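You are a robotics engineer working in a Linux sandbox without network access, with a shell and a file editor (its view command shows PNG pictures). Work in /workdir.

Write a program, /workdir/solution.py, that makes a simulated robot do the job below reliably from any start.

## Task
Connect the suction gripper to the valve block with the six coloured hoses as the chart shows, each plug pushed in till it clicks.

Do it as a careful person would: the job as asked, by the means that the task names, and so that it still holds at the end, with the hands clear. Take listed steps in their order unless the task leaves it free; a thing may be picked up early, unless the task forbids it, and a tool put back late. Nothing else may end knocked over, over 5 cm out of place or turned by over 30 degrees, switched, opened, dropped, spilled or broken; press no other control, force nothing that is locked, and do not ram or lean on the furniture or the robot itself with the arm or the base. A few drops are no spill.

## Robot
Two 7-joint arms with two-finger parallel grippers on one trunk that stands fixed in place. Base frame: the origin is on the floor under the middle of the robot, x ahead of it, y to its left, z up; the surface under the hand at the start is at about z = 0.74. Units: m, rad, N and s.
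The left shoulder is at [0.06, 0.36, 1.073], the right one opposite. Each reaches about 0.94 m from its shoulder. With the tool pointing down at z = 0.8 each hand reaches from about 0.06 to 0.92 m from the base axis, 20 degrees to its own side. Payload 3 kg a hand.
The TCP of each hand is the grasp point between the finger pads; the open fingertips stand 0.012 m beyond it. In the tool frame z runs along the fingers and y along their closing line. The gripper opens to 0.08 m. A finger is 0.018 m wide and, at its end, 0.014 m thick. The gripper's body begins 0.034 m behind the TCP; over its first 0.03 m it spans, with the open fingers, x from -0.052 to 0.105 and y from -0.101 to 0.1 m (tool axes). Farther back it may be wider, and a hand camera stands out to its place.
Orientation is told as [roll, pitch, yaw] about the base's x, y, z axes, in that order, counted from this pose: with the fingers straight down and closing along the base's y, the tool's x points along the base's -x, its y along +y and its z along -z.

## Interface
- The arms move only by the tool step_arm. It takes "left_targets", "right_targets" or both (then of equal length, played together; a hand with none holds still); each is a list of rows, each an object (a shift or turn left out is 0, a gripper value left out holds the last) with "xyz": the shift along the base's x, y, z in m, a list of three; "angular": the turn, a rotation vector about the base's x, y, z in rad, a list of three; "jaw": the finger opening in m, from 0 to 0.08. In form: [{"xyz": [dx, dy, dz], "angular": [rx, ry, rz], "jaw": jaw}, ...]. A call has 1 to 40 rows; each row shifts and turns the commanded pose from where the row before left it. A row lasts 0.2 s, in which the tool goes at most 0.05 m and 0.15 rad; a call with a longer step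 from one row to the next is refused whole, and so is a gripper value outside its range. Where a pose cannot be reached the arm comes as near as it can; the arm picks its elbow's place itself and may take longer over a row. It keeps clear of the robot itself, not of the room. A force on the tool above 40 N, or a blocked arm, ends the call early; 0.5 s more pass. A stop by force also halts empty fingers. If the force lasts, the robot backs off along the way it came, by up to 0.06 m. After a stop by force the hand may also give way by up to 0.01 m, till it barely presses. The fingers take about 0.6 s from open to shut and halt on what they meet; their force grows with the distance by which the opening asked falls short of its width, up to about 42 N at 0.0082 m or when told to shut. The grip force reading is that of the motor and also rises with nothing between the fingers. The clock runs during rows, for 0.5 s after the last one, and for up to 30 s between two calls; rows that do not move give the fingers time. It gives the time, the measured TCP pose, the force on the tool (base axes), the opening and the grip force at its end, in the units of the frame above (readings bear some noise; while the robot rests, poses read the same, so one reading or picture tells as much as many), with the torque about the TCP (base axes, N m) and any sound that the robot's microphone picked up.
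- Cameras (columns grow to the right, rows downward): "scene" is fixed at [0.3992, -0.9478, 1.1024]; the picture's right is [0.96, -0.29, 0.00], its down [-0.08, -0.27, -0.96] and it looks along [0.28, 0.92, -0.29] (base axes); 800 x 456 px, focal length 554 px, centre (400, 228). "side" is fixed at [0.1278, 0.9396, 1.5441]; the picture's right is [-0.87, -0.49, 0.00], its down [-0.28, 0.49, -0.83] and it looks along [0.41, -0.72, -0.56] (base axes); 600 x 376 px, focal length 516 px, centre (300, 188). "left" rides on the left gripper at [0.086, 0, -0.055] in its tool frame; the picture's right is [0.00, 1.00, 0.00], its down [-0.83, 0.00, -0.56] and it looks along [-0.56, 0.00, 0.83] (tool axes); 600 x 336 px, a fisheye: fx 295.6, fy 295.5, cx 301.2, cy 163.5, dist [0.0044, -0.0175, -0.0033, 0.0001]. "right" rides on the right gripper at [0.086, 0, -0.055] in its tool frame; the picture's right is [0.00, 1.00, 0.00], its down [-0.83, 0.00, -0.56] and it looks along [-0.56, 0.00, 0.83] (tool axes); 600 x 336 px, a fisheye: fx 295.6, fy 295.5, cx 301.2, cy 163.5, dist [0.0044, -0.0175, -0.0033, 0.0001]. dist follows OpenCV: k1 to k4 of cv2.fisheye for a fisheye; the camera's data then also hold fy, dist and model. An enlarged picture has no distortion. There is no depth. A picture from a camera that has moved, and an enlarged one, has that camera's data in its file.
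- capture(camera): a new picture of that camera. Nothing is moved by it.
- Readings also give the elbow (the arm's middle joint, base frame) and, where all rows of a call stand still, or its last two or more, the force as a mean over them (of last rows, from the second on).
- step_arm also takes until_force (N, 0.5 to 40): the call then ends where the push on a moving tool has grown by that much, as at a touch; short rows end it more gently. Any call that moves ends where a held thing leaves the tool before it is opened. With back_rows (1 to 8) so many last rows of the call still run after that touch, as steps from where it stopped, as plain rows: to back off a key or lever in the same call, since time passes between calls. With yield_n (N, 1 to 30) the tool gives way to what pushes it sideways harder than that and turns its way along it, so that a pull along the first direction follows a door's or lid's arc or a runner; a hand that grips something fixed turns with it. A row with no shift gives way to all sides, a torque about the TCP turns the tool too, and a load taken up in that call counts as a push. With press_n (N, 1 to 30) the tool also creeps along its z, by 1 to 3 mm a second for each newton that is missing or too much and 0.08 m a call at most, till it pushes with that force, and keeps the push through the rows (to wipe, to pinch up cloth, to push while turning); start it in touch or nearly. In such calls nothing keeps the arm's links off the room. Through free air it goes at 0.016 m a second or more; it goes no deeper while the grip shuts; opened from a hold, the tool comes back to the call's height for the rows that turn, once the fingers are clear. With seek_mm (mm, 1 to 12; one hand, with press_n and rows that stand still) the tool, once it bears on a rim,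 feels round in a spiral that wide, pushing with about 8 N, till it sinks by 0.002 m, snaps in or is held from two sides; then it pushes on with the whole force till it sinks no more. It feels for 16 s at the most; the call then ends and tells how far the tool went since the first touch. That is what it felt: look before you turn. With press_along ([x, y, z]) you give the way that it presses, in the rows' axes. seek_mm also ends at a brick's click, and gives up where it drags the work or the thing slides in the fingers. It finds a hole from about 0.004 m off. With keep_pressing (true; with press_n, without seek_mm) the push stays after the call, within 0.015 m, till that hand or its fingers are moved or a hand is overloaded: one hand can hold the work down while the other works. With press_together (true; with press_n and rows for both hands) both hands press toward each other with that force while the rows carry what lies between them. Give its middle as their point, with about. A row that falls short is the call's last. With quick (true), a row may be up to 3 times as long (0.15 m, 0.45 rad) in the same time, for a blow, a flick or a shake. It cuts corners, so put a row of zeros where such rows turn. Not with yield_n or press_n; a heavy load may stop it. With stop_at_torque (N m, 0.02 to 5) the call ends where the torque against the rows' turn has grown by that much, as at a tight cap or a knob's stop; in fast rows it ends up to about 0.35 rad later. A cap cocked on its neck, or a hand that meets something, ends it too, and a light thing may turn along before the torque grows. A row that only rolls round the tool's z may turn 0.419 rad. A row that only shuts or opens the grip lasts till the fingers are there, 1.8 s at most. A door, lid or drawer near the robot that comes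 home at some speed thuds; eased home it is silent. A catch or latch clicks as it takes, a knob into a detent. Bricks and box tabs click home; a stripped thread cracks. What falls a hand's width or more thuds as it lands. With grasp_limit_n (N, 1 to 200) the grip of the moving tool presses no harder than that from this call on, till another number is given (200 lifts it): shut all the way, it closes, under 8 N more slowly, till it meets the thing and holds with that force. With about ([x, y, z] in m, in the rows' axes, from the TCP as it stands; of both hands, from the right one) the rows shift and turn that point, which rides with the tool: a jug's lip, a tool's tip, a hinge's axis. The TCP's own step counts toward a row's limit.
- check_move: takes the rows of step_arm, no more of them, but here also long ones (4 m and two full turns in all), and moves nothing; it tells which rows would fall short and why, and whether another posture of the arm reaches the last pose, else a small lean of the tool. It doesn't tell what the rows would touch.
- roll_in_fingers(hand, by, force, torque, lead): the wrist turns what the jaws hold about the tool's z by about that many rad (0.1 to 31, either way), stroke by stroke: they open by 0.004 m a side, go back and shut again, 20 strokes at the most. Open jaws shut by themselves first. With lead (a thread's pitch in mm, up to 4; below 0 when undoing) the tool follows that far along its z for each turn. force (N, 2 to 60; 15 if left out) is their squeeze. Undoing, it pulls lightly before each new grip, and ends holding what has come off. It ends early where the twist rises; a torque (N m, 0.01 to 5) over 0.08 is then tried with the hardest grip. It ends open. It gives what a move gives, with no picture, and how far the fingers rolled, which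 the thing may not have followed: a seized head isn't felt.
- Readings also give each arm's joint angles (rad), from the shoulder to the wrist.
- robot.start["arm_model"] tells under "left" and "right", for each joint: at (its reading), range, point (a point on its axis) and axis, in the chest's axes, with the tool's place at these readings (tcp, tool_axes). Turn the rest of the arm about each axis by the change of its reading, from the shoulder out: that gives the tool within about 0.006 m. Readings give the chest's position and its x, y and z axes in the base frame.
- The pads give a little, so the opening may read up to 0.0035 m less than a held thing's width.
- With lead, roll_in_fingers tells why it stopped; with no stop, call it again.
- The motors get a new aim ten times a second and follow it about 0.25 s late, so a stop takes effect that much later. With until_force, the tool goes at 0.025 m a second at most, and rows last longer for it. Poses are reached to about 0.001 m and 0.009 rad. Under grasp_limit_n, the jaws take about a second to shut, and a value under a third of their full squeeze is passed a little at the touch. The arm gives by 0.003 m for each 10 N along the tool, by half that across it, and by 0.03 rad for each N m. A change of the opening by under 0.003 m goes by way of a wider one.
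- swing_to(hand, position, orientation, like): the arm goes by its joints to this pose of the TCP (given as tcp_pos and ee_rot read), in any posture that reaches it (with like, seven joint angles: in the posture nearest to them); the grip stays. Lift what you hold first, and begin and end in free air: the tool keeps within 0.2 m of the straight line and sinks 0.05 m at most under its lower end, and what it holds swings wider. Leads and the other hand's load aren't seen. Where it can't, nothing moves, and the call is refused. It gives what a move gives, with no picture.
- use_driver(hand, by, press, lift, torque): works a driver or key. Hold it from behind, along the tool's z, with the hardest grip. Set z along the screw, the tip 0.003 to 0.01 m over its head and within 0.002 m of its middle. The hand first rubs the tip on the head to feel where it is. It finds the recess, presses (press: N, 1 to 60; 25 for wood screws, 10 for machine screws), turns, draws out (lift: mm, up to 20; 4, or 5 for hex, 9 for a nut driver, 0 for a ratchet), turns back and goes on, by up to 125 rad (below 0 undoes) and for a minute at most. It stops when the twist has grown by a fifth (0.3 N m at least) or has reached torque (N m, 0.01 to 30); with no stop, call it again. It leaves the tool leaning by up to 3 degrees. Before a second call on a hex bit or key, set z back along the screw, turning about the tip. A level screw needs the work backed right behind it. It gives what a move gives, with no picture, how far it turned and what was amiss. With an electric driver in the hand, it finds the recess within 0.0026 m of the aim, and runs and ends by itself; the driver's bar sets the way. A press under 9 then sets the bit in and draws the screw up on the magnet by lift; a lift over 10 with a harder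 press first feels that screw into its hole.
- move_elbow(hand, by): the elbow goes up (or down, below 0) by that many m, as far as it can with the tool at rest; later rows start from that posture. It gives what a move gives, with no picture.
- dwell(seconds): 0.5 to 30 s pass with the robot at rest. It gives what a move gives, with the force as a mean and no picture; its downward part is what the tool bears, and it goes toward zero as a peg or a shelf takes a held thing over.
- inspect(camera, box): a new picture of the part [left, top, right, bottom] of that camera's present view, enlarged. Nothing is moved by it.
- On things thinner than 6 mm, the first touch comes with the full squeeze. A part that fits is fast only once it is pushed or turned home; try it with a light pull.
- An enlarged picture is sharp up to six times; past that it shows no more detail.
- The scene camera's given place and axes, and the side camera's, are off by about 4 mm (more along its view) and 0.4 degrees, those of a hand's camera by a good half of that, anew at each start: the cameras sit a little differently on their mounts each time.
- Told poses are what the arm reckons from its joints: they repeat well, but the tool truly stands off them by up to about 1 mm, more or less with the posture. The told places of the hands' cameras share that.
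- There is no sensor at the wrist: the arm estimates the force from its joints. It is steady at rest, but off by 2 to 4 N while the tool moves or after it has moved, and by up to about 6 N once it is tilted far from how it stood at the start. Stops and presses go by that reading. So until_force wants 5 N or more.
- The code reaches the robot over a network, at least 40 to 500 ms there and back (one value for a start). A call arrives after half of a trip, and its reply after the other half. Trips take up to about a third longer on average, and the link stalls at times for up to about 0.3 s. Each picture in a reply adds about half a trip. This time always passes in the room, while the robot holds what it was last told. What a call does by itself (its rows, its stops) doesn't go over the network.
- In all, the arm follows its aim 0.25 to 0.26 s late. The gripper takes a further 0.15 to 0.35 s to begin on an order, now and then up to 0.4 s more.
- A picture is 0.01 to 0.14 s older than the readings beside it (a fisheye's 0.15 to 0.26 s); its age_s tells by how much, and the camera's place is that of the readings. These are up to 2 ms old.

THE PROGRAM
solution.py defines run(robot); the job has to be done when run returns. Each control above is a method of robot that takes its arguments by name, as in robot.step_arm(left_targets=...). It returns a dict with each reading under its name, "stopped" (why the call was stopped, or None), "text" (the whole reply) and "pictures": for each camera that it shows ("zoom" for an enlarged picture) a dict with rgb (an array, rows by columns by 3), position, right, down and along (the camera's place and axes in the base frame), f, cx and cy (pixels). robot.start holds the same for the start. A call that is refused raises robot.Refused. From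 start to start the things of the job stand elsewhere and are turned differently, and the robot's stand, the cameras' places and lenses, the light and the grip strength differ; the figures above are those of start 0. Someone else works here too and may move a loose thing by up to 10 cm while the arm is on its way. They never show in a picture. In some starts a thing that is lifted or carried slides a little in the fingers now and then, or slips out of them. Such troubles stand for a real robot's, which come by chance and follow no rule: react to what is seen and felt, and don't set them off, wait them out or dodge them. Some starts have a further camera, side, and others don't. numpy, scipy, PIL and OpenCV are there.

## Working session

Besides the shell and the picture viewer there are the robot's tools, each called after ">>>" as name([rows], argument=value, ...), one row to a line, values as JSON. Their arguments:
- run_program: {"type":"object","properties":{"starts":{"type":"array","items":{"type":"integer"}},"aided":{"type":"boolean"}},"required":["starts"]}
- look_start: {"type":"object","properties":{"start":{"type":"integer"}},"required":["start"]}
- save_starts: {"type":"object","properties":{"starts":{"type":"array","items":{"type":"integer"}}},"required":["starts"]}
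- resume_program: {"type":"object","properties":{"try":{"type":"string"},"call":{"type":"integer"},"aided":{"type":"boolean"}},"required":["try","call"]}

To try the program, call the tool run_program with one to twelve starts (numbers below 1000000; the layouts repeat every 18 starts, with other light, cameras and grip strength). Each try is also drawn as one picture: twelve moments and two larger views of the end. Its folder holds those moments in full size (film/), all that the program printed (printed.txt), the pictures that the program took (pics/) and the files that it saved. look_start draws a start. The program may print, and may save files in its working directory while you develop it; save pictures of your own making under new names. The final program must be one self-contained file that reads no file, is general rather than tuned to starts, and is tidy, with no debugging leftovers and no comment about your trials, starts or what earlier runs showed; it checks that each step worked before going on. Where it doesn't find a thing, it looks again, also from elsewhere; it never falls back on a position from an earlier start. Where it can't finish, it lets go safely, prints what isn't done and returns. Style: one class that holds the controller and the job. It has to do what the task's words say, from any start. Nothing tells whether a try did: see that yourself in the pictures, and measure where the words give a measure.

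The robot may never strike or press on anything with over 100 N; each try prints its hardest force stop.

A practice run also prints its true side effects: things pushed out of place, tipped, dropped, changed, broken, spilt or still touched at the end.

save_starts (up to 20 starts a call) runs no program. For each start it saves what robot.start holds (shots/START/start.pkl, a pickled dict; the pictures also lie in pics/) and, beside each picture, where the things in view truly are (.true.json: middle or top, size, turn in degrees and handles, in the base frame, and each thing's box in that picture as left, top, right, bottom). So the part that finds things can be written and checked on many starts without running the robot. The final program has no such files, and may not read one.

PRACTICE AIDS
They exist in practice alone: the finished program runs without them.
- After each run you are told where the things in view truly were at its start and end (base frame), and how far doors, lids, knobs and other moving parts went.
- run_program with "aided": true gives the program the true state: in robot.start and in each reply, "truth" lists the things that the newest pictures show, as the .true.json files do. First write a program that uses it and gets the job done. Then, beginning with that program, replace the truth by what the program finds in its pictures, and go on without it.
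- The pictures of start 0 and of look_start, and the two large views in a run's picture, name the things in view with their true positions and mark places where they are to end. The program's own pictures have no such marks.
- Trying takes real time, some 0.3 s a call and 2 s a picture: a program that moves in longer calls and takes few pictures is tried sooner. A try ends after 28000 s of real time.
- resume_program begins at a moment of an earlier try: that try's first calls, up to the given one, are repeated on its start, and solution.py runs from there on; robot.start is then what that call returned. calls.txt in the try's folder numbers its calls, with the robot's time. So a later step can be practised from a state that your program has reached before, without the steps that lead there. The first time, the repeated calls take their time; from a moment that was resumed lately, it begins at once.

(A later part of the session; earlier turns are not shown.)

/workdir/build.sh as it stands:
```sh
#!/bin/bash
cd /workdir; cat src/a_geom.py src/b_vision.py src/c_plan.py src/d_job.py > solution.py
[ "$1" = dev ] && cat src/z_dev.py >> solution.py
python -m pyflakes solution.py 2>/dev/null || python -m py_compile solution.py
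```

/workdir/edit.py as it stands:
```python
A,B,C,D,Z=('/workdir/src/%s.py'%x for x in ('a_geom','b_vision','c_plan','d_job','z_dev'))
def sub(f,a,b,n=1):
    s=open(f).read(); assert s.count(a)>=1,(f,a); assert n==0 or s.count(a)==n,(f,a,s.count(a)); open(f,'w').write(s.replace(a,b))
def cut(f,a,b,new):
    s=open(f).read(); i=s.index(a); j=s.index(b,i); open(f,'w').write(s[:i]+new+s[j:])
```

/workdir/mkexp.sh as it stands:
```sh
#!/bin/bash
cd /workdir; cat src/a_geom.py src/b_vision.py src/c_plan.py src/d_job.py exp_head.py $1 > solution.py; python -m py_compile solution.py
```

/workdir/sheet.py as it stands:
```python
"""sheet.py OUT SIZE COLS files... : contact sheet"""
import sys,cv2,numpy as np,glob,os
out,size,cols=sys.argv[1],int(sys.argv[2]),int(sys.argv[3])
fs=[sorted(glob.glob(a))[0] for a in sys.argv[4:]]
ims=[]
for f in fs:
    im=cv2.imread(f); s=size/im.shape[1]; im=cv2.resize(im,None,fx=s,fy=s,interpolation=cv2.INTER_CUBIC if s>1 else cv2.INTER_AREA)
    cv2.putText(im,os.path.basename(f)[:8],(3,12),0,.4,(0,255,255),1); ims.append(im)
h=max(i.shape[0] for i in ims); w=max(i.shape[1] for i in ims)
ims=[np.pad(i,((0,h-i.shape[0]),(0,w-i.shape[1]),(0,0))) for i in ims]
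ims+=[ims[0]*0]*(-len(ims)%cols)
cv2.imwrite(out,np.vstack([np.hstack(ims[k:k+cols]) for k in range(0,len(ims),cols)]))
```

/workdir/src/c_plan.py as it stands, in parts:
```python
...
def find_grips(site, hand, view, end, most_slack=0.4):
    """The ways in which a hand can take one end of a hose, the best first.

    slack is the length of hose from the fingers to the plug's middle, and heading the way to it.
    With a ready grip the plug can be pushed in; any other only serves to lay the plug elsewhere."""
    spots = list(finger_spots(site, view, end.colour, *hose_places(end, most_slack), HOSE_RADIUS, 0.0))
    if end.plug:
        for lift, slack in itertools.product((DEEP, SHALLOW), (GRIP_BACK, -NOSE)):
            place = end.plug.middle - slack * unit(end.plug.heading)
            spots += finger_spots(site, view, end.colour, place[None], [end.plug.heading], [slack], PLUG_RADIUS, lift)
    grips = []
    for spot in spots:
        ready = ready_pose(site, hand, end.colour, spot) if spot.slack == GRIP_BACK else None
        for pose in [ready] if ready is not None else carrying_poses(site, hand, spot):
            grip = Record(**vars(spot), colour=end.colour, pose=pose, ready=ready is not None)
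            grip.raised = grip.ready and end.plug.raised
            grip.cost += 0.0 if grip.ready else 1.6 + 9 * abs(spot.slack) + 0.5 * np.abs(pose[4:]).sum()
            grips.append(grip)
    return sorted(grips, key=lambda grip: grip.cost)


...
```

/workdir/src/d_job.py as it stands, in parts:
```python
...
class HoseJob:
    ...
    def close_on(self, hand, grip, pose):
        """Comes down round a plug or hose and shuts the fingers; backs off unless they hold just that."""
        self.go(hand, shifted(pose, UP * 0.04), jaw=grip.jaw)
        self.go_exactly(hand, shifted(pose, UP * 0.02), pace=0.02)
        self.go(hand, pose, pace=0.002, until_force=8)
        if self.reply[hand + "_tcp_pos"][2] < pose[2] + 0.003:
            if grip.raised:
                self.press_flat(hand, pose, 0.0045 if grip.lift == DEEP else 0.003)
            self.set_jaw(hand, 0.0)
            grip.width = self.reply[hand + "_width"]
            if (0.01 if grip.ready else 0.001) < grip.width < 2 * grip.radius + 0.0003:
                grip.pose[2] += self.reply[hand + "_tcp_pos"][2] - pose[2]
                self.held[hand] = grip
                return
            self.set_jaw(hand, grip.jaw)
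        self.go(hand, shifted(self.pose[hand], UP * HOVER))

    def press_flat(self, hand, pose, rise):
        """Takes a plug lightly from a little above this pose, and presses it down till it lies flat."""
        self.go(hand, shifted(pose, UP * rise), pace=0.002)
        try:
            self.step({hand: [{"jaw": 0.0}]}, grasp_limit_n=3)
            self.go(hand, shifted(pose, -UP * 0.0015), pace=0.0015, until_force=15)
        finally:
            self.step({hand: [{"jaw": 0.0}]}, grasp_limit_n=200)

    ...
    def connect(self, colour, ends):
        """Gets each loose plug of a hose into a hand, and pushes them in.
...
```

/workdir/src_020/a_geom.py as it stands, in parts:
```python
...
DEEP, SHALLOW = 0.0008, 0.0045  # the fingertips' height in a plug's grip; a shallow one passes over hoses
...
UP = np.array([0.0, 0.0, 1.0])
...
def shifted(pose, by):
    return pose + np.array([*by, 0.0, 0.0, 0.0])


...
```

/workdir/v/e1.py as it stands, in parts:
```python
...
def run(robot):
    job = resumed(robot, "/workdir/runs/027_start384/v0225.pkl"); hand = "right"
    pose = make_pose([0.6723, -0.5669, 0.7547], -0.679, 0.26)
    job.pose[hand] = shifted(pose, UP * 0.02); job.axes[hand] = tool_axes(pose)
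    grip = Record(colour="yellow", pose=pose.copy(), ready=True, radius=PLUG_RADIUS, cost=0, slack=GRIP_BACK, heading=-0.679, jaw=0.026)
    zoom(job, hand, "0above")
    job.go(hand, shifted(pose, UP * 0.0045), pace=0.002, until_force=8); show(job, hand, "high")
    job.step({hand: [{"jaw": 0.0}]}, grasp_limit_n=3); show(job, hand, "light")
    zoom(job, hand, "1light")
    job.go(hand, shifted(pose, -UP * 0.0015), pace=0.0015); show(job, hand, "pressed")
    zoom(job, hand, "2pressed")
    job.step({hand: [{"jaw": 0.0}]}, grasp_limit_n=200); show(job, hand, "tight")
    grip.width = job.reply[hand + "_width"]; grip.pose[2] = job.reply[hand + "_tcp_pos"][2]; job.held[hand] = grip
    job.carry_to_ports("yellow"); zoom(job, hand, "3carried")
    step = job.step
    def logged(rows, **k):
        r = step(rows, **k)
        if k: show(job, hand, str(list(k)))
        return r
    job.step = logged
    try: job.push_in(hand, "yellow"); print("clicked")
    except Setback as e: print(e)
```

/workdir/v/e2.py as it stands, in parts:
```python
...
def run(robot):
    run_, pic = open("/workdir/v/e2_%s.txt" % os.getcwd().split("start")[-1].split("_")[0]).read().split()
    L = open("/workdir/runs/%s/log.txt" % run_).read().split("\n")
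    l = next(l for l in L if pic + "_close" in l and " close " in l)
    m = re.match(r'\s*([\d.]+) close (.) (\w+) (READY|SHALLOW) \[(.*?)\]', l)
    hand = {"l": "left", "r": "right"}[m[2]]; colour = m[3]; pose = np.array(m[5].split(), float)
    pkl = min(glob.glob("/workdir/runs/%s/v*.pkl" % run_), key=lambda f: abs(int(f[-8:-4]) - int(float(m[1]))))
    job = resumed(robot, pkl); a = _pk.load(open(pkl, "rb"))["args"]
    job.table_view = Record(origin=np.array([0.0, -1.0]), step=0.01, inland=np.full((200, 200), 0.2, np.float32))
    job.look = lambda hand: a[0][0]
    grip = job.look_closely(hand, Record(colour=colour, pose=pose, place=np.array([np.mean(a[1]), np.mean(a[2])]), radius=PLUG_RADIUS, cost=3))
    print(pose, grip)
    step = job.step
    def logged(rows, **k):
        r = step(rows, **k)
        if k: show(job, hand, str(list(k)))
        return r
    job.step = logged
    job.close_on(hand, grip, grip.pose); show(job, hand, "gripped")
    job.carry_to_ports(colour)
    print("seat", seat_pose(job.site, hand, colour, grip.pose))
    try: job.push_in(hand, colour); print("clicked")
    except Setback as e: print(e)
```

View /workdir/v/a.png

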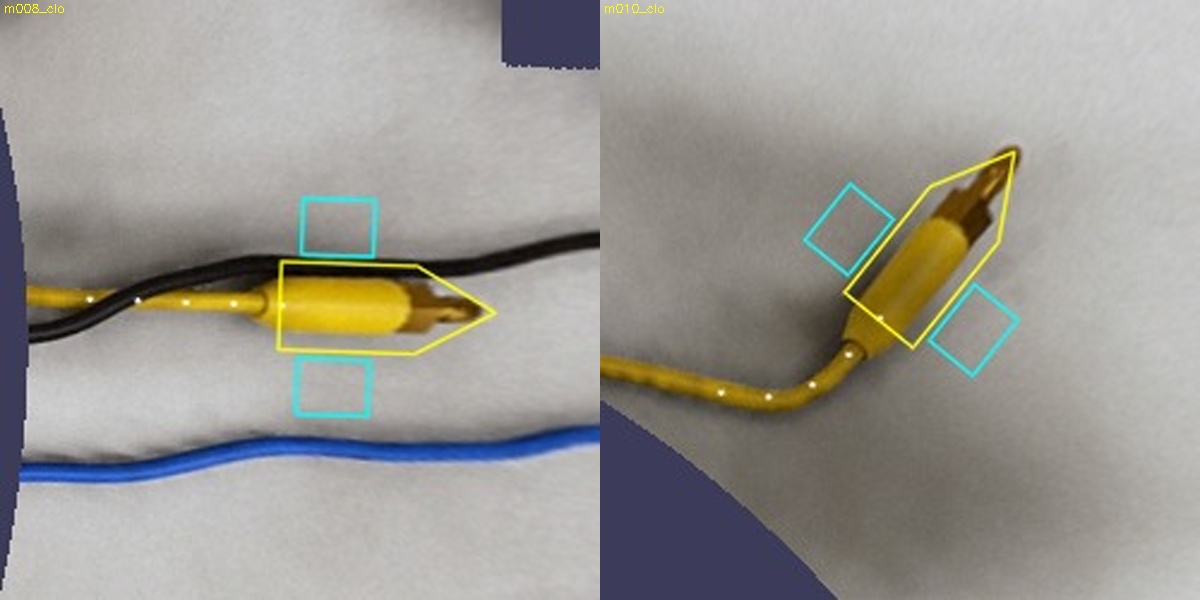

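```bash
cd /workdir && echo "027_start384 m010" > v/e2_384.txt; echo "026_start376 m012" > v/e2_376.txt; grep -B1 -A1 m010_close runs/027_start384/log.txt | cut -c1-120
```

```text
 225.3     #80 r n=15  [0.6678, -0.5639, 0.8161] [-0.002, -0.26, -0.703] err [ 1.8 -1.4  1.4] F [-0.9, -1.1, 1.3] w 0.02
 225.3 close r yellow READY [ 0.672 -0.567  0.755 -0.679  0.26   0.   ] d=0.009 jaw=0.026 c=0.00 1.03 m010_close.jpg
 227.2     #82 r n=2  [0.6742, -0.5683, 0.7972] [-0.002, -0.26, -0.686] err [ 1.9 -1.4  2.5] F [-0.7, -0.2, 0.6] w 0.025
```

>>> resume_program(try="026_start376", call=102)

```text
start 376: the program crashed; ended at 276 s after 6 calls; force stops 0; side effects: black hose b is still touched; picture: runs/032_start376/film.png
truly, at the start (base frame, m): blue hose middle [0.752, 0.029, 0.743]; blue hose plug middle [0.736, 0.34, 0.747], turned -177.0 degrees; blue hose plug middle [0.768, -0.282, 0.747], turned -177.0 degrees; red hose middle [0.555, 0.089, 0.743]; red hose plug middle [0.561, 0.4, 0.747], turned 179.0 degrees; red hose plug middle [0.549, -0.222, 0.747], turned 179.0 degrees; yellow hose middle [0.7, 0.027, 0.743]; yellow hose plug middle [0.697, 0.338, 0.747], turned -179.0 degrees; yellow hose plug middle [0.703, -0.285, 0.747], turned -179.0 degrees; green hose middle [0.566, -0.056, 0.743]; green hose plug middle [0.575, 0.255, 0.747], turned 178.0 degrees; green hose plug middle [0.558, -0.367, 0.747], turned 178.0 degrees; black hose middle [0.733, -0.063, 0.743]; black hose plug middle [0.709, 0.248, 0.747], turned -176.0 degrees; black hose plug middle [0.758, -0.374, 0.747], turned -176.0 degrees; orange hose middle [0.632, -0.069, 0.743]
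truly, at the end (base frame, m): blue hose middle [0.668, 0.008, 0.754]; blue hose plug middle [0.764, 0.25, 0.776], turned 91.0 degrees; blue hose plug middle [0.764, -0.236, 0.776], turned -91.0 degrees; red hose middle [0.556, 0.095, 0.743]; red hose plug middle [0.563, 0.406, 0.747], turned 178.0 degrees; red hose plug middle [0.554, -0.217, 0.747], turned 179.0 degrees; yellow hose middle [0.699, 0.021, 0.743]; yellow hose plug middle [0.697, 0.333, 0.747], turned -179.0 degrees; yellow hose plug middle [0.703, -0.29, 0.747], turned -180.0 degrees; green hose middle [0.573, -0.056, 0.743]; green hose plug middle [0.574, 0.255, 0.747], turned -176.0 degrees; green hose plug middle [0.558, -0.368, 0.747], turned 175.0 degrees; black hose middle [0.607, -0.141, 0.767]; black hose plug middle [0.601, 0.158, 0.747], turned -5.0 degrees; black hose plug middle [0.74, -0.351, 0.839], turned 85.0 degrees; orange hose middle [0.631, -0.067, 0.743]
[0.634 0.36  0.755 1.878 0.26  0.   ] namespace(index=np.int64(0), place=array([0.634, 0.358]), heading=np.float64(1.878312661210395), jaw=np.float64(0.026000000000000002), radius=0.007, lift=0.0008, slack=0.009, margin=0.001, skews=(0.0, 0.12, -0.12), cost=np.float64(0.0), colour='black', pose=array([0.635, 0.356, 0.755, 1.878, 0.26 , 0.   ]), ready=True, raised=True)
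['until_force'] [0.6354, 0.3562, 0.7668] 0.0265 [-0.6, 1.8, -0.2] 0.0  stopped in row 8 (left hand): the force on the tool changed by as much as was asked; the commanded pose now lies on the row's line, as far along as the tool got
gripped [0.635, 0.3565, 0.8264] 0.0265 [-0.2, 0.6, -0.2] 0.1  None
seat [0.753 0.097 0.783 0.01  0.26  0.   ]
Traceback (most recent call last):
  File "solution.py", line 1584, in run
    try: job.push_in(hand, colour); print("clicked")
         ~~~~~~~~~~~^^^^^^^^^^^^^^
  File "solution.py", line 1361, in push_in
    seat = seat_pose(self.site, hand, colour, self.held[hand].pose)
                                              ^^^^^^^^^^^^^^^^^^^^
AttributeError: 'NoneType' object has no attribute 'pose'
```

>>> resume_program(try="023_start218", call=42)

```text
start 218: the program ran to its end; ended at 111 s after 14 calls; force stops 0; side effects: black hose b is still touched; picture: runs/033_start218/film.png
truly, at the start (base frame, m): blue hose middle [0.667, -0.11, 0.745]; blue hose plug middle [0.657, 0.202, 0.747], turned -176.0 degrees; blue hose plug middle [0.669, -0.421, 0.747], turned 180.0 degrees; red hose middle [0.567, 0.019, 0.743]; red hose plug middle [0.574, 0.331, 0.747], turned 175.0 degrees; red hose plug middle [0.563, -0.293, 0.747], turned 179.0 degrees; yellow hose middle [0.723, 0.08, 0.743]; yellow hose plug middle [0.741, 0.39, 0.747], turned 176.0 degrees; yellow hose plug middle [0.69, -0.23, 0.747], turned 176.0 degrees; green hose middle [0.601, -0.056, 0.746]; green hose plug middle [0.675, 0.243, 0.749], turned 158.0 degrees; green hose plug middle [0.582, -0.365, 0.747], turned -180.0 degrees; black hose middle [0.752, -0.117, 0.744]; black hose plug middle [0.682, 0.182, 0.747], turned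 -156.0 degrees; black hose plug middle [0.763, -0.426, 0.747], turned -177.0 degrees; orange hose middle [0.702, 0.081, 0.746]
truly, at the end (base frame, m): blue hose middle [0.665, -0.11, 0.744]; blue hose plug middle [0.658, 0.201, 0.747], turned 180.0 degrees; blue hose plug middle [0.672, -0.422, 0.747], turned -180.0 degrees; red hose middle [0.567, 0.019, 0.743]; red hose plug middle [0.574, 0.331, 0.747], turned 175.0 degrees; red hose plug middle [0.563, -0.293, 0.747], turned 179.0 degrees; yellow hose middle [0.709, 0.005, 0.743]; yellow hose plug middle [0.743, 0.314, 0.747], turned 177.0 degrees; yellow hose plug middle [0.682, -0.305, 0.747], turned -177.0 degrees; green hose middle [0.603, -0.056, 0.746]; green hose plug middle [0.676, 0.243, 0.748], turned 161.0 degrees; green hose plug middle [0.582, -0.365, 0.747], turned -180.0 degrees; black hose middle [0.649, -0.127, 0.773]; black hose plug middle [0.764, 0.098, 0.775], turned 90.0 degrees; black hose plug middle [0.743, -0.351, 0.843], turned -90.0 degrees; orange hose middle [0.691, 0.072, 0.745]
[ 0.685 -0.074  0.757  1.597  0.1    0.   ] namespace(index=np.int64(0), place=array([ 0.685, -0.077]), heading=np.float64(1.5970589038252374), jaw=np.float64(0.026000000000000002), radius=0.007, lift=0.0045, slack=0.009, margin=0.001, skews=(0.0, 0.12, -0.12), cost=np.float64(0.30000001192092896), colour='black', pose=array([ 0.685, -0.078,  0.757,  1.597,  0.1  ,  0.   ]), ready=True, raised=True)
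['until_force'] [0.685, -0.0777, 0.7579] 0.0258 [-2.5, -0.2, -1.5] 0.0  None
['grasp_limit_n'] [0.6853, -0.078, 0.7597] 0.0128 [-1.7, 0.8, -1.7] 3.9  None
['until_force'] [0.6858, -0.0788, 0.7594] 0.0128 [-2.7, 1.6, 4.7] 4.3  None
['grasp_limit_n'] [0.6861, -0.079, 0.759] 0.0121 [-1.2, 1.7, 1.6] 36.5  None
gripped [0.686, -0.079, 0.759] 0.0121 [-1.4, 1.4, 1.3] 36.0  None
seat [0.752 0.097 0.787 0.    0.1   0.   ]
['until_force'] [0.7488, 0.0972, 0.7867] 0.0121 [-2.4, 1.7, -1.8] 36.0 heard: snap stopped in row 15 (left hand): the force on the tool changed by as much as was asked; the commanded pose now lies on the row's line, as far along as the tool got
clicked
```

>>> resume_program(try="024_start300", call=85)

```text
start 300: the program ran to its end; ended at 248 s after 21 calls; force stops 0; side effects: black hose a is still touched; black hose b is still touched; picture: runs/034_start300/film.png
truly, at the start (base frame, m): blue hose middle [0.76, 0.017, 0.743]; blue hose plug middle [0.743, 0.328, 0.747], turned -173.0 degrees; blue hose plug middle [0.758, -0.294, 0.747], turned 179.0 degrees; red hose middle [0.601, -0.037, 0.744]; red hose plug middle [0.66, 0.269, 0.747], turned 172.0 degrees; red hose plug middle [0.543, -0.343, 0.747], turned 170.0 degrees; yellow hose middle [0.701, 0.003, 0.743]; yellow hose plug middle [0.716, 0.314, 0.747], turned 177.0 degrees; yellow hose plug middle [0.686, -0.308, 0.747], turned 177.0 degrees; green hose middle [0.631, -0.126, 0.743]; green hose plug middle [0.587, 0.182, 0.747], turned -169.0 degrees; green hose plug middle [0.648, -0.436, 0.747], turned -177.0 degrees; black hose middle [0.738, -0.062, 0.743]; black hose plug middle [0.729, 0.249, 0.747], turned -178.0 degrees; black hose plug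 middle [0.746, -0.373, 0.747], turned -178.0 degrees; orange hose middle [0.661, 0.034, 0.744]
truly, at the end (base frame, m): blue hose middle [0.667, 0.008, 0.755]; blue hose plug middle [0.764, 0.25, 0.776], turned 90.0 degrees; blue hose plug middle [0.764, -0.236, 0.776], turned -90.0 degrees; red hose middle [0.602, -0.037, 0.744]; red hose plug middle [0.664, 0.268, 0.747], turned 172.0 degrees; red hose plug middle [0.543, -0.343, 0.747], turned 170.0 degrees; yellow hose middle [0.704, 0.003, 0.743]; yellow hose plug middle [0.717, 0.315, 0.747], turned 180.0 degrees; yellow hose plug middle [0.681, -0.307, 0.748], turned 172.0 degrees; green hose middle [0.63, -0.126, 0.743]; green hose plug middle [0.583, 0.181, 0.747], turned -167.0 degrees; green hose plug middle [0.648, -0.436, 0.747], turned -179.0 degrees; black hose middle [0.646, -0.118, 0.771]; black hose plug middle [0.742, 0.098, 0.842], turned -89.0 degrees; black hose plug middle [0.736, -0.352, 0.782], turned 64.0 degrees; orange hose middle [0.66, 0.034, 0.744]
[0.703 0.066 0.757 0.526 0.1   0.   ] namespace(index=np.int64(0), place=array([0.7  , 0.065]), heading=np.float64(0.5258624892883224), jaw=np.float64(0.026000000000000002), radius=0.007, lift=0.0045, slack=0.009, margin=0.001, skews=(0.0, 0.12, -0.12), cost=np.float64(0.30000001192092896), colour='black', pose=array([0.699, 0.064, 0.757, 0.526, 0.1  , 0.   ]), ready=True, raised=True)
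['until_force'] [0.6996, 0.0639, 0.7581] 0.0259 [-0.7, 1.1, 0.8] 0.0  None
['grasp_limit_n'] [0.6998, 0.0637, 0.7608] 0.0131 [-1.0, 1.2, -0.9] 4.0  None
['until_force'] [0.6994, 0.0643, 0.7572] 0.0131 [-0.5, 0.8, 3.2] 4.3  None
['grasp_limit_n'] [0.6997, 0.064, 0.7572] 0.0122 [-0.5, -0.4, 3.0] 41.1  None
gripped [0.6997, 0.064, 0.7572] 0.0122 [-0.3, -0.2, 3.0] 41.4  None
seat [ 0.754 -0.35   0.785 -0.     0.1    0.   ]
['until_force'] [0.7436, -0.3494, 0.7848] 0.0122 [-2.1, 0.9, -0.7] 41.2  stopped in row 10 (right hand): the force on the tool changed by as much as was asked; the commanded pose now lies on the row's line, as far along as the tool got
['press_n', 'seek_mm', 'press_along'] [0.7436, -0.351, 0.7906] 0.0122 [-8.1, 4.3, -1.0] 41.2  None
['until_force'] [0.7511, -0.3516, 0.7783] 0.0128 [-27.1, 2.3, -1.4] 40.7  None
['until_force'] [0.7545, -0.3493, 0.7815] 0.0128 [0.5, 0.7, -0.8] 41.3  stopped in row 17 (right hand): the force on the tool changed by as much as was asked; the commanded pose now lies on the row's line, as far along as the tool got
['press_n', 'seek_mm', 'press_along'] [0.7552, -0.3509, 0.7871] 0.0128 [-11.0, 5.1, 1.1] 41.1  None
['until_force'] [0.7636, -0.3513, 0.7799] 0.0128 [-31.7, 3.4, 8.1] 41.2  None
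the black plug in the right hand did not click
```

```bash
cd /workdir && for m in m010 m020 m022 m028; do grep -B1 -A1 ${m}_close runs/027_start384/log.txt | cut -c1-110; done; python sheet.py v/a.png 400 4 runs/026_start376/m012_close.jpg runs/027_start384/m020_close.jpg runs/027_start384/m022_close.jpg runs/027_start384/m028_close.jpg; sed -i 's/    job.carry_to_ports(colour)/    if not job.held[hand]: return print("MISSED")\n    job.carry_to_ports(colour)/' v/e2.py; ./mkexp.sh v/e2.py
```

```text
 225.3     #80 r n=15  [0.6678, -0.5639, 0.8161] [-0.002, -0.26, -0.703] err [ 1.8 -1.4  1.4] F [-0.9, -1.1, 1
 225.3 close r yellow READY [ 0.672 -0.567  0.755 -0.679  0.26   0.   ] d=0.009 jaw=0.026 c=0.00 1.03 m010_clo
 227.2     #82 r n=2  [0.6742, -0.5683, 0.7972] [-0.002, -0.26, -0.686] err [ 1.9 -1.4  2.5] F [-0.7, -0.2, 0.
 472.2     #160 r n=17  [0.6474, -0.5587, 0.8147] [0.002, -0.262, -0.868] err [-0.4 -1.  -0. ] F [-0.4, 0.4, 1
 472.2 close r yellow READY [ 0.649 -0.558  0.755 -0.899  0.26   0.   ] d=0.009 jaw=0.026 c=0.00 1.09 m020_clo
 474.1     #162 r n=2  [0.6487, -0.5585, 0.7952] [0.002, -0.264, -0.902] err [-0.6 -0.5  0.5] F [-0.9, -0.3, 0
 608.1     #201 r n=17  [0.6599, -0.5549, 0.8136] [-0.002, -0.262, -0.805] err [ 0.4  1.3 -1.1] F [-0.6, 0.2, 
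 608.1 close r yellow READY [ 0.663 -0.559  0.755 -0.823  0.26   0.   ] d=0.009 jaw=0.026 c=0.00 0.96 m022_clo
 609.9     #203 r n=2  [0.6632, -0.5585, 0.793] [-0.002, -0.262, -0.822] err [-0.1  0.9 -1.7] F [-0.8, 0.2, 1.
 763.6     #257 r n=17  [0.6928, -0.2298, 0.8151] [-0.002, -0.101, -0.365] err [-1.3  0.4 -2.2] F [-0.3, -0.4,
 763.6 close r yellow READY [ 0.698 -0.232  0.755 -0.44   0.26   0.   ] d=0.009 jaw=0.026 c=0.00 1.43 m028_clo
 765.6     #259 r n=3  [0.6969, -0.2318, 0.7929] [0.0, -0.26, -0.435] err [-1.4  0.3 -1.8] F [-0.7, 0.0, 1.8] 
```

View /workdir/v/a.png

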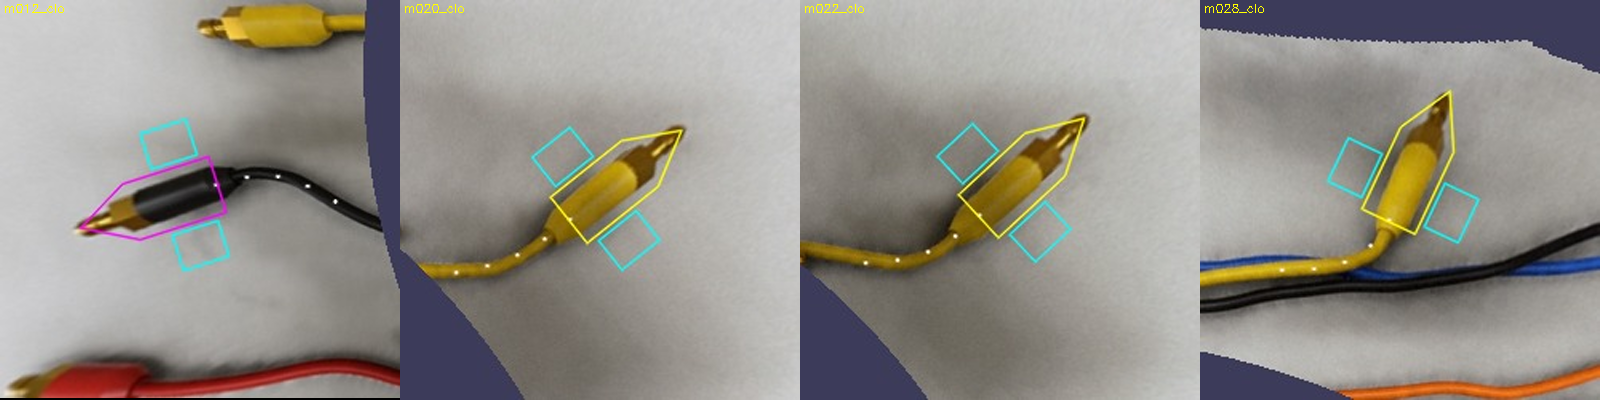

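>>> resume_program(try="027_start384", call=81)

```text
start 384: the program ran to its end; ended at 259 s after 15 calls; force stops 0; side effects: yellow hose a is still touched; picture: runs/035_start384/film.png
truly, at the start (base frame, m): blue hose middle [0.67, -0.083, 0.743]; blue hose plug middle [0.662, 0.229, 0.747], turned -178.0 degrees; blue hose plug middle [0.679, -0.394, 0.747], turned -178.0 degrees; red hose middle [0.573, 0.052, 0.743]; red hose plug middle [0.593, 0.362, 0.747], turned 177.0 degrees; red hose plug middle [0.55, -0.259, 0.747], turned 176.0 degrees; yellow hose middle [0.742, 0.033, 0.744]; yellow hose plug middle [0.778, 0.342, 0.747], turned -7.0 degrees; yellow hose plug middle [0.702, -0.276, 0.747], turned -8.0 degrees; green hose middle [0.605, -0.151, 0.744]; green hose plug middle [0.556, 0.155, 0.747], turned -163.0 degrees; green hose plug middle [0.636, -0.461, 0.747], turned -175.0 degrees; black hose middle [0.733, 0.007, 0.744]; black hose plug middle [0.728, 0.315, 0.747], turned 171.0 degrees; black hose plug middle [0.722, -0.299, 0.747], turned 165.0 degrees; orange hose middle [0.614, -0.068, 0.744]
truly, at the end (base frame, m): blue hose middle [0.673, -0.083, 0.743]; blue hose plug middle [0.662, 0.228, 0.747], turned -179.0 degrees; blue hose plug middle [0.689, -0.394, 0.747], turned -176.0 degrees; red hose middle [0.573, 0.052, 0.743]; red hose plug middle [0.593, 0.362, 0.747], turned 177.0 degrees; red hose plug middle [0.55, -0.259, 0.747], turned 176.0 degrees; yellow hose middle [0.666, -0.06, 0.777]; yellow hose plug middle [0.742, 0.173, 0.842], turned -90.0 degrees; yellow hose plug middle [0.763, -0.312, 0.775], turned 86.0 degrees; green hose middle [0.605, -0.151, 0.744]; green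 hose plug middle [0.556, 0.155, 0.747], turned -163.0 degrees; green hose plug middle [0.636, -0.461, 0.747], turned -175.0 degrees; black hose middle [0.687, -0.183, 0.745]; black hose plug middle [0.67, 0.118, 0.747], turned 164.0 degrees; black hose plug middle [0.789, -0.473, 0.747], turned -155.0 degrees; orange hose middle [0.614, -0.068, 0.743]
[ 0.672 -0.567  0.755 -0.679  0.26   0.   ] namespace(index=np.int64(0), place=array([ 0.671, -0.566]), heading=np.float64(-0.679302234229052), jaw=np.float64(0.026000000000000002), radius=0.007, lift=0.0008, slack=0.009, margin=np.float64(0.001), skews=(0.0, 0.12, -0.12), cost=np.float64(0.0), colour='yellow', pose=array([ 0.669, -0.564,  0.755, -0.679,  0.26 ,  0.   ]), ready=True, raised=True)
['until_force'] [0.6693, -0.5649, 0.7554] 0.0259 [-0.3, -0.4, 1.3] 0.0  None
['grasp_limit_n'] [0.6691, -0.5653, 0.7595] 0.0128 [-0.6, -0.3, -0.8] 4.9  None
['until_force'] [0.6699, -0.5655, 0.7567] 0.0131 [-0.3, -1.4, 3.9] 5.4  None
['grasp_limit_n'] [0.6696, -0.5654, 0.7561] 0.0122 [-1.0, -1.2, 4.6] 40.0  None
gripped [0.6695, -0.5653, 0.756] 0.0122 [-1.2, -1.1, 4.6] 40.0  None
seat [ 0.752 -0.313  0.784 -0.001  0.26   0.   ]
['until_force'] [0.7589, -0.3123, 0.7827] 0.0122 [-3.2, -1.4, 0.2] 40.1 heard: snap stopped in row 19 (right hand): the force on the tool changed by as much as was asked; the commanded pose now lies on the row's line, as far along as the tool got
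clicked
```

```bash
cd /workdir && python - <<'EOF'
def sub(f, a, b):
    s=open(f).read(); assert s.count(a)==1,(f,a,s.count(a)); open(f,'w').write(s.replace(a,b))
V,P,J='src/b_vision.py','src/c_plan.py','src/d_job.py'
sub(P,'''ready=ready is not None)
            grip.raised = grip.ready and end.plug.raised
''','''ready=ready is not None, raised=False)
''')
sub(P,'''            grips.append(grip)
''','''            if grip.ready and end.plug.raised:  # it takes a deep grip to press the plug flat
                grip.ready = grip.raised = grip.lift == DEEP
            grips.append(grip)
''')
sub(J,'self.press_flat(hand, pose, 0.0045 if grip.lift == DEEP else 0.003)','self.press_flat(hand, pose)')
sub(J,'def press_flat(self, hand, pose, rise):','def press_flat(self, hand, pose):')
sub(J,'shifted(pose, UP * rise)','shifted(pose, UP * 0.0045)')
EOF
./mkexp.sh v/e2.py; echo "027_start384 m020" > v/e2_384.txt
```

```text
(no output)
```

>>> resume_program(try="026_start376", call=102)

```text
start 376: the program ran to its end; ended at 265 s after 4 calls; force stops 0; side effects: black hose b is still touched; picture: runs/036_start376/film.png
truly, at the start (base frame, m): blue hose middle [0.752, 0.029, 0.743]; blue hose plug middle [0.736, 0.34, 0.747], turned -177.0 degrees; blue hose plug middle [0.768, -0.282, 0.747], turned -177.0 degrees; red hose middle [0.555, 0.089, 0.743]; red hose plug middle [0.561, 0.4, 0.747], turned 179.0 degrees; red hose plug middle [0.549, -0.222, 0.747], turned 179.0 degrees; yellow hose middle [0.7, 0.027, 0.743]; yellow hose plug middle [0.697, 0.338, 0.747], turned -179.0 degrees; yellow hose plug middle [0.703, -0.285, 0.747], turned -179.0 degrees; green hose middle [0.566, -0.056, 0.743]; green hose plug middle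 [0.575, 0.255, 0.747], turned 178.0 degrees; green hose plug middle [0.558, -0.367, 0.747], turned 178.0 degrees; black hose middle [0.733, -0.063, 0.743]; black hose plug middle [0.709, 0.248, 0.747], turned -176.0 degrees; black hose plug middle [0.758, -0.374, 0.747], turned -176.0 degrees; orange hose middle [0.632, -0.069, 0.743]
truly, at the end (base frame, m): blue hose middle [0.668, 0.008, 0.754]; blue hose plug middle [0.764, 0.25, 0.776], turned 91.0 degrees; blue hose plug middle [0.764, -0.236, 0.776], turned -91.0 degrees; red hose middle [0.556, 0.095, 0.743]; red hose plug middle [0.563, 0.406, 0.747], turned 178.0 degrees; red hose plug middle [0.554, -0.217, 0.747], turned 179.0 degrees; yellow hose middle [0.699, 0.021, 0.743]; yellow hose plug middle [0.697, 0.333, 0.747], turned -179.0 degrees; yellow hose plug middle [0.703, -0.29, 0.747], turned -180.0 degrees; green hose middle [0.569, -0.056, 0.743]; green hose plug middle [0.574, 0.255, 0.747], turned -178.0 degrees; green hose plug middle [0.558, -0.368, 0.747], turned 175.0 degrees; black hose middle [0.592, 0.067, 0.762]; black hose plug middle [0.623, 0.365, 0.747], turned -18.0 degrees; black hose plug middle [0.634, -0.227, 0.809], turned -1.0 degrees; orange hose middle [0.631, -0.067, 0.743]
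[0.634 0.36  0.755 1.878 0.26  0.   ] namespace(index=np.int64(0), place=array([0.634, 0.358]), heading=np.float64(1.878312661210395), jaw=np.float64(0.026000000000000002), radius=0.007, lift=0.0008, slack=0.009, margin=0.001, skews=(0.0, 0.12, -0.12), cost=np.float64(0.0), colour='black', pose=array([0.635, 0.356, 0.755, 1.878, 0.26 , 0.   ]), ready=True, raised=True)
['until_force'] [0.6356, 0.356, 0.7668] 0.0265 [-0.8, 1.8, -0.4] 0.0  stopped in row 8 (left hand): the force on the tool changed by as much as was asked; the commanded pose now lies on the row's line, as far along as the tool got
gripped [0.6355, 0.3562, 0.8265] 0.0265 [-0.3, 0.3, -0.1] 0.0  None
MISSED
```

>>> resume_program(try="027_start384", call=161)

```text
start 384: the program ran to its end; ended at 519 s after 16 calls; force stops 1, the hardest at 41 N; side effects: yellow hose a is still touched; picture: runs/037_start384/film.png
truly, at the start (base frame, m): blue hose middle [0.67, -0.083, 0.743]; blue hose plug middle [0.662, 0.229, 0.747], turned -178.0 degrees; blue hose plug middle [0.679, -0.394, 0.747], turned -178.0 degrees; red hose middle [0.573, 0.052, 0.743]; red hose plug middle [0.593, 0.362, 0.747], turned 177.0 degrees; red hose plug middle [0.55, -0.259, 0.747], turned 176.0 degrees; yellow hose middle [0.742, 0.033, 0.744]; yellow hose plug middle [0.778, 0.342, 0.747], turned -7.0 degrees; yellow hose plug middle [0.702, -0.276, 0.747], turned -8.0 degrees; green hose middle [0.605, -0.151, 0.744]; green hose plug middle [0.556, 0.155, 0.747], turned -163.0 degrees; green hose plug middle [0.636, -0.461, 0.747], turned -175.0 degrees; black hose middle [0.733, 0.007, 0.744]; black hose plug middle [0.728, 0.315, 0.747], turned 171.0 degrees; black hose plug middle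 [0.722, -0.299, 0.747], turned 165.0 degrees; orange hose middle [0.614, -0.068, 0.744]
truly, at the end (base frame, m): blue hose middle [0.672, -0.087, 0.743]; blue hose plug middle [0.661, 0.224, 0.747], turned -177.0 degrees; blue hose plug middle [0.679, -0.399, 0.747], turned -177.0 degrees; red hose middle [0.573, 0.052, 0.743]; red hose plug middle [0.594, 0.362, 0.747], turned 178.0 degrees; red hose plug middle [0.55, -0.259, 0.747], turned 176.0 degrees; yellow hose middle [0.662, -0.069, 0.776]; yellow hose plug middle [0.742, 0.171, 0.842], turned -90.0 degrees; yellow hose plug middle [0.763, -0.312, 0.775], turned 88.0 degrees; green hose middle [0.605, -0.151, 0.744]; green hose plug middle [0.556, 0.155, 0.747], turned -163.0 degrees; green hose plug middle [0.636, -0.461, 0.747], turned -175.0 degrees; black hose middle [0.668, -0.141, 0.745]; black hose plug middle [0.678, 0.158, 0.747], turned 160.0 degrees; black hose plug middle [0.757, -0.434, 0.747], turned -156.0 degrees; orange hose middle [0.615, -0.067, 0.743]
[ 0.649 -0.558  0.755 -0.899  0.26   0.   ] namespace(index=np.int64(0), place=array([ 0.648, -0.556]), heading=np.float64(-0.8989722742390955), jaw=np.float64(0.026000000000000002), radius=0.007, lift=0.0008, slack=0.009, margin=np.float64(0.001), skews=(0.0, 0.12, -0.12), cost=np.float64(0.0), colour='yellow', pose=array([ 0.647, -0.555,  0.755, -0.899,  0.26 ,  0.   ]), ready=True, raised=True)
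['until_force'] [0.6467, -0.5546, 0.7552] 0.0262 [0.4, 0.7, 2.1] 0.0  None
['grasp_limit_n'] [0.6469, -0.5542, 0.7598] 0.0131 [-0.2, -0.1, 0.3] 5.4  None
['until_force'] [0.6474, -0.5548, 0.7566] 0.0131 [1.0, -0.5, 5.6] 5.1  None
['grasp_limit_n'] [0.6471, -0.5548, 0.7562] 0.0125 [0.5, 0.1, 5.8] 40.5  None
gripped [0.647, -0.5548, 0.7562] 0.0125 [0.4, 0.3, 6.0] 40.4  None
seat [ 0.752 -0.313  0.784 -0.001  0.26   0.   ]
['until_force'] [0.753, -0.312, 0.7804] 0.0122 [0.2, -0.8, 0.5] 40.4  stopped in row 17 (right hand): the force on the tool changed by as much as was asked; the commanded pose now lies on the row's line, as far along as the tool got
['press_n', 'seek_mm', 'press_along'] [0.7538, -0.3124, 0.7823] 0.0122 [-0.2, -1.1, 0.4] 40.2  stopped in row 3 (right hand): it sank and bears again, or is held from two sides; the commanded pose is now the measured one
['until_force'] [0.7581, -0.3125, 0.7832] 0.0122 [-24.3, -0.8, -4.4] 39.9 heard: snap None
clicked
```

```bash
cd /workdir && awk 'length>120 {print FILENAME": "FNR}' src/[a-d]*.py; rm -rf src_021; cp -r src src_021; ./build.sh dev
```

```text
(no output)
```

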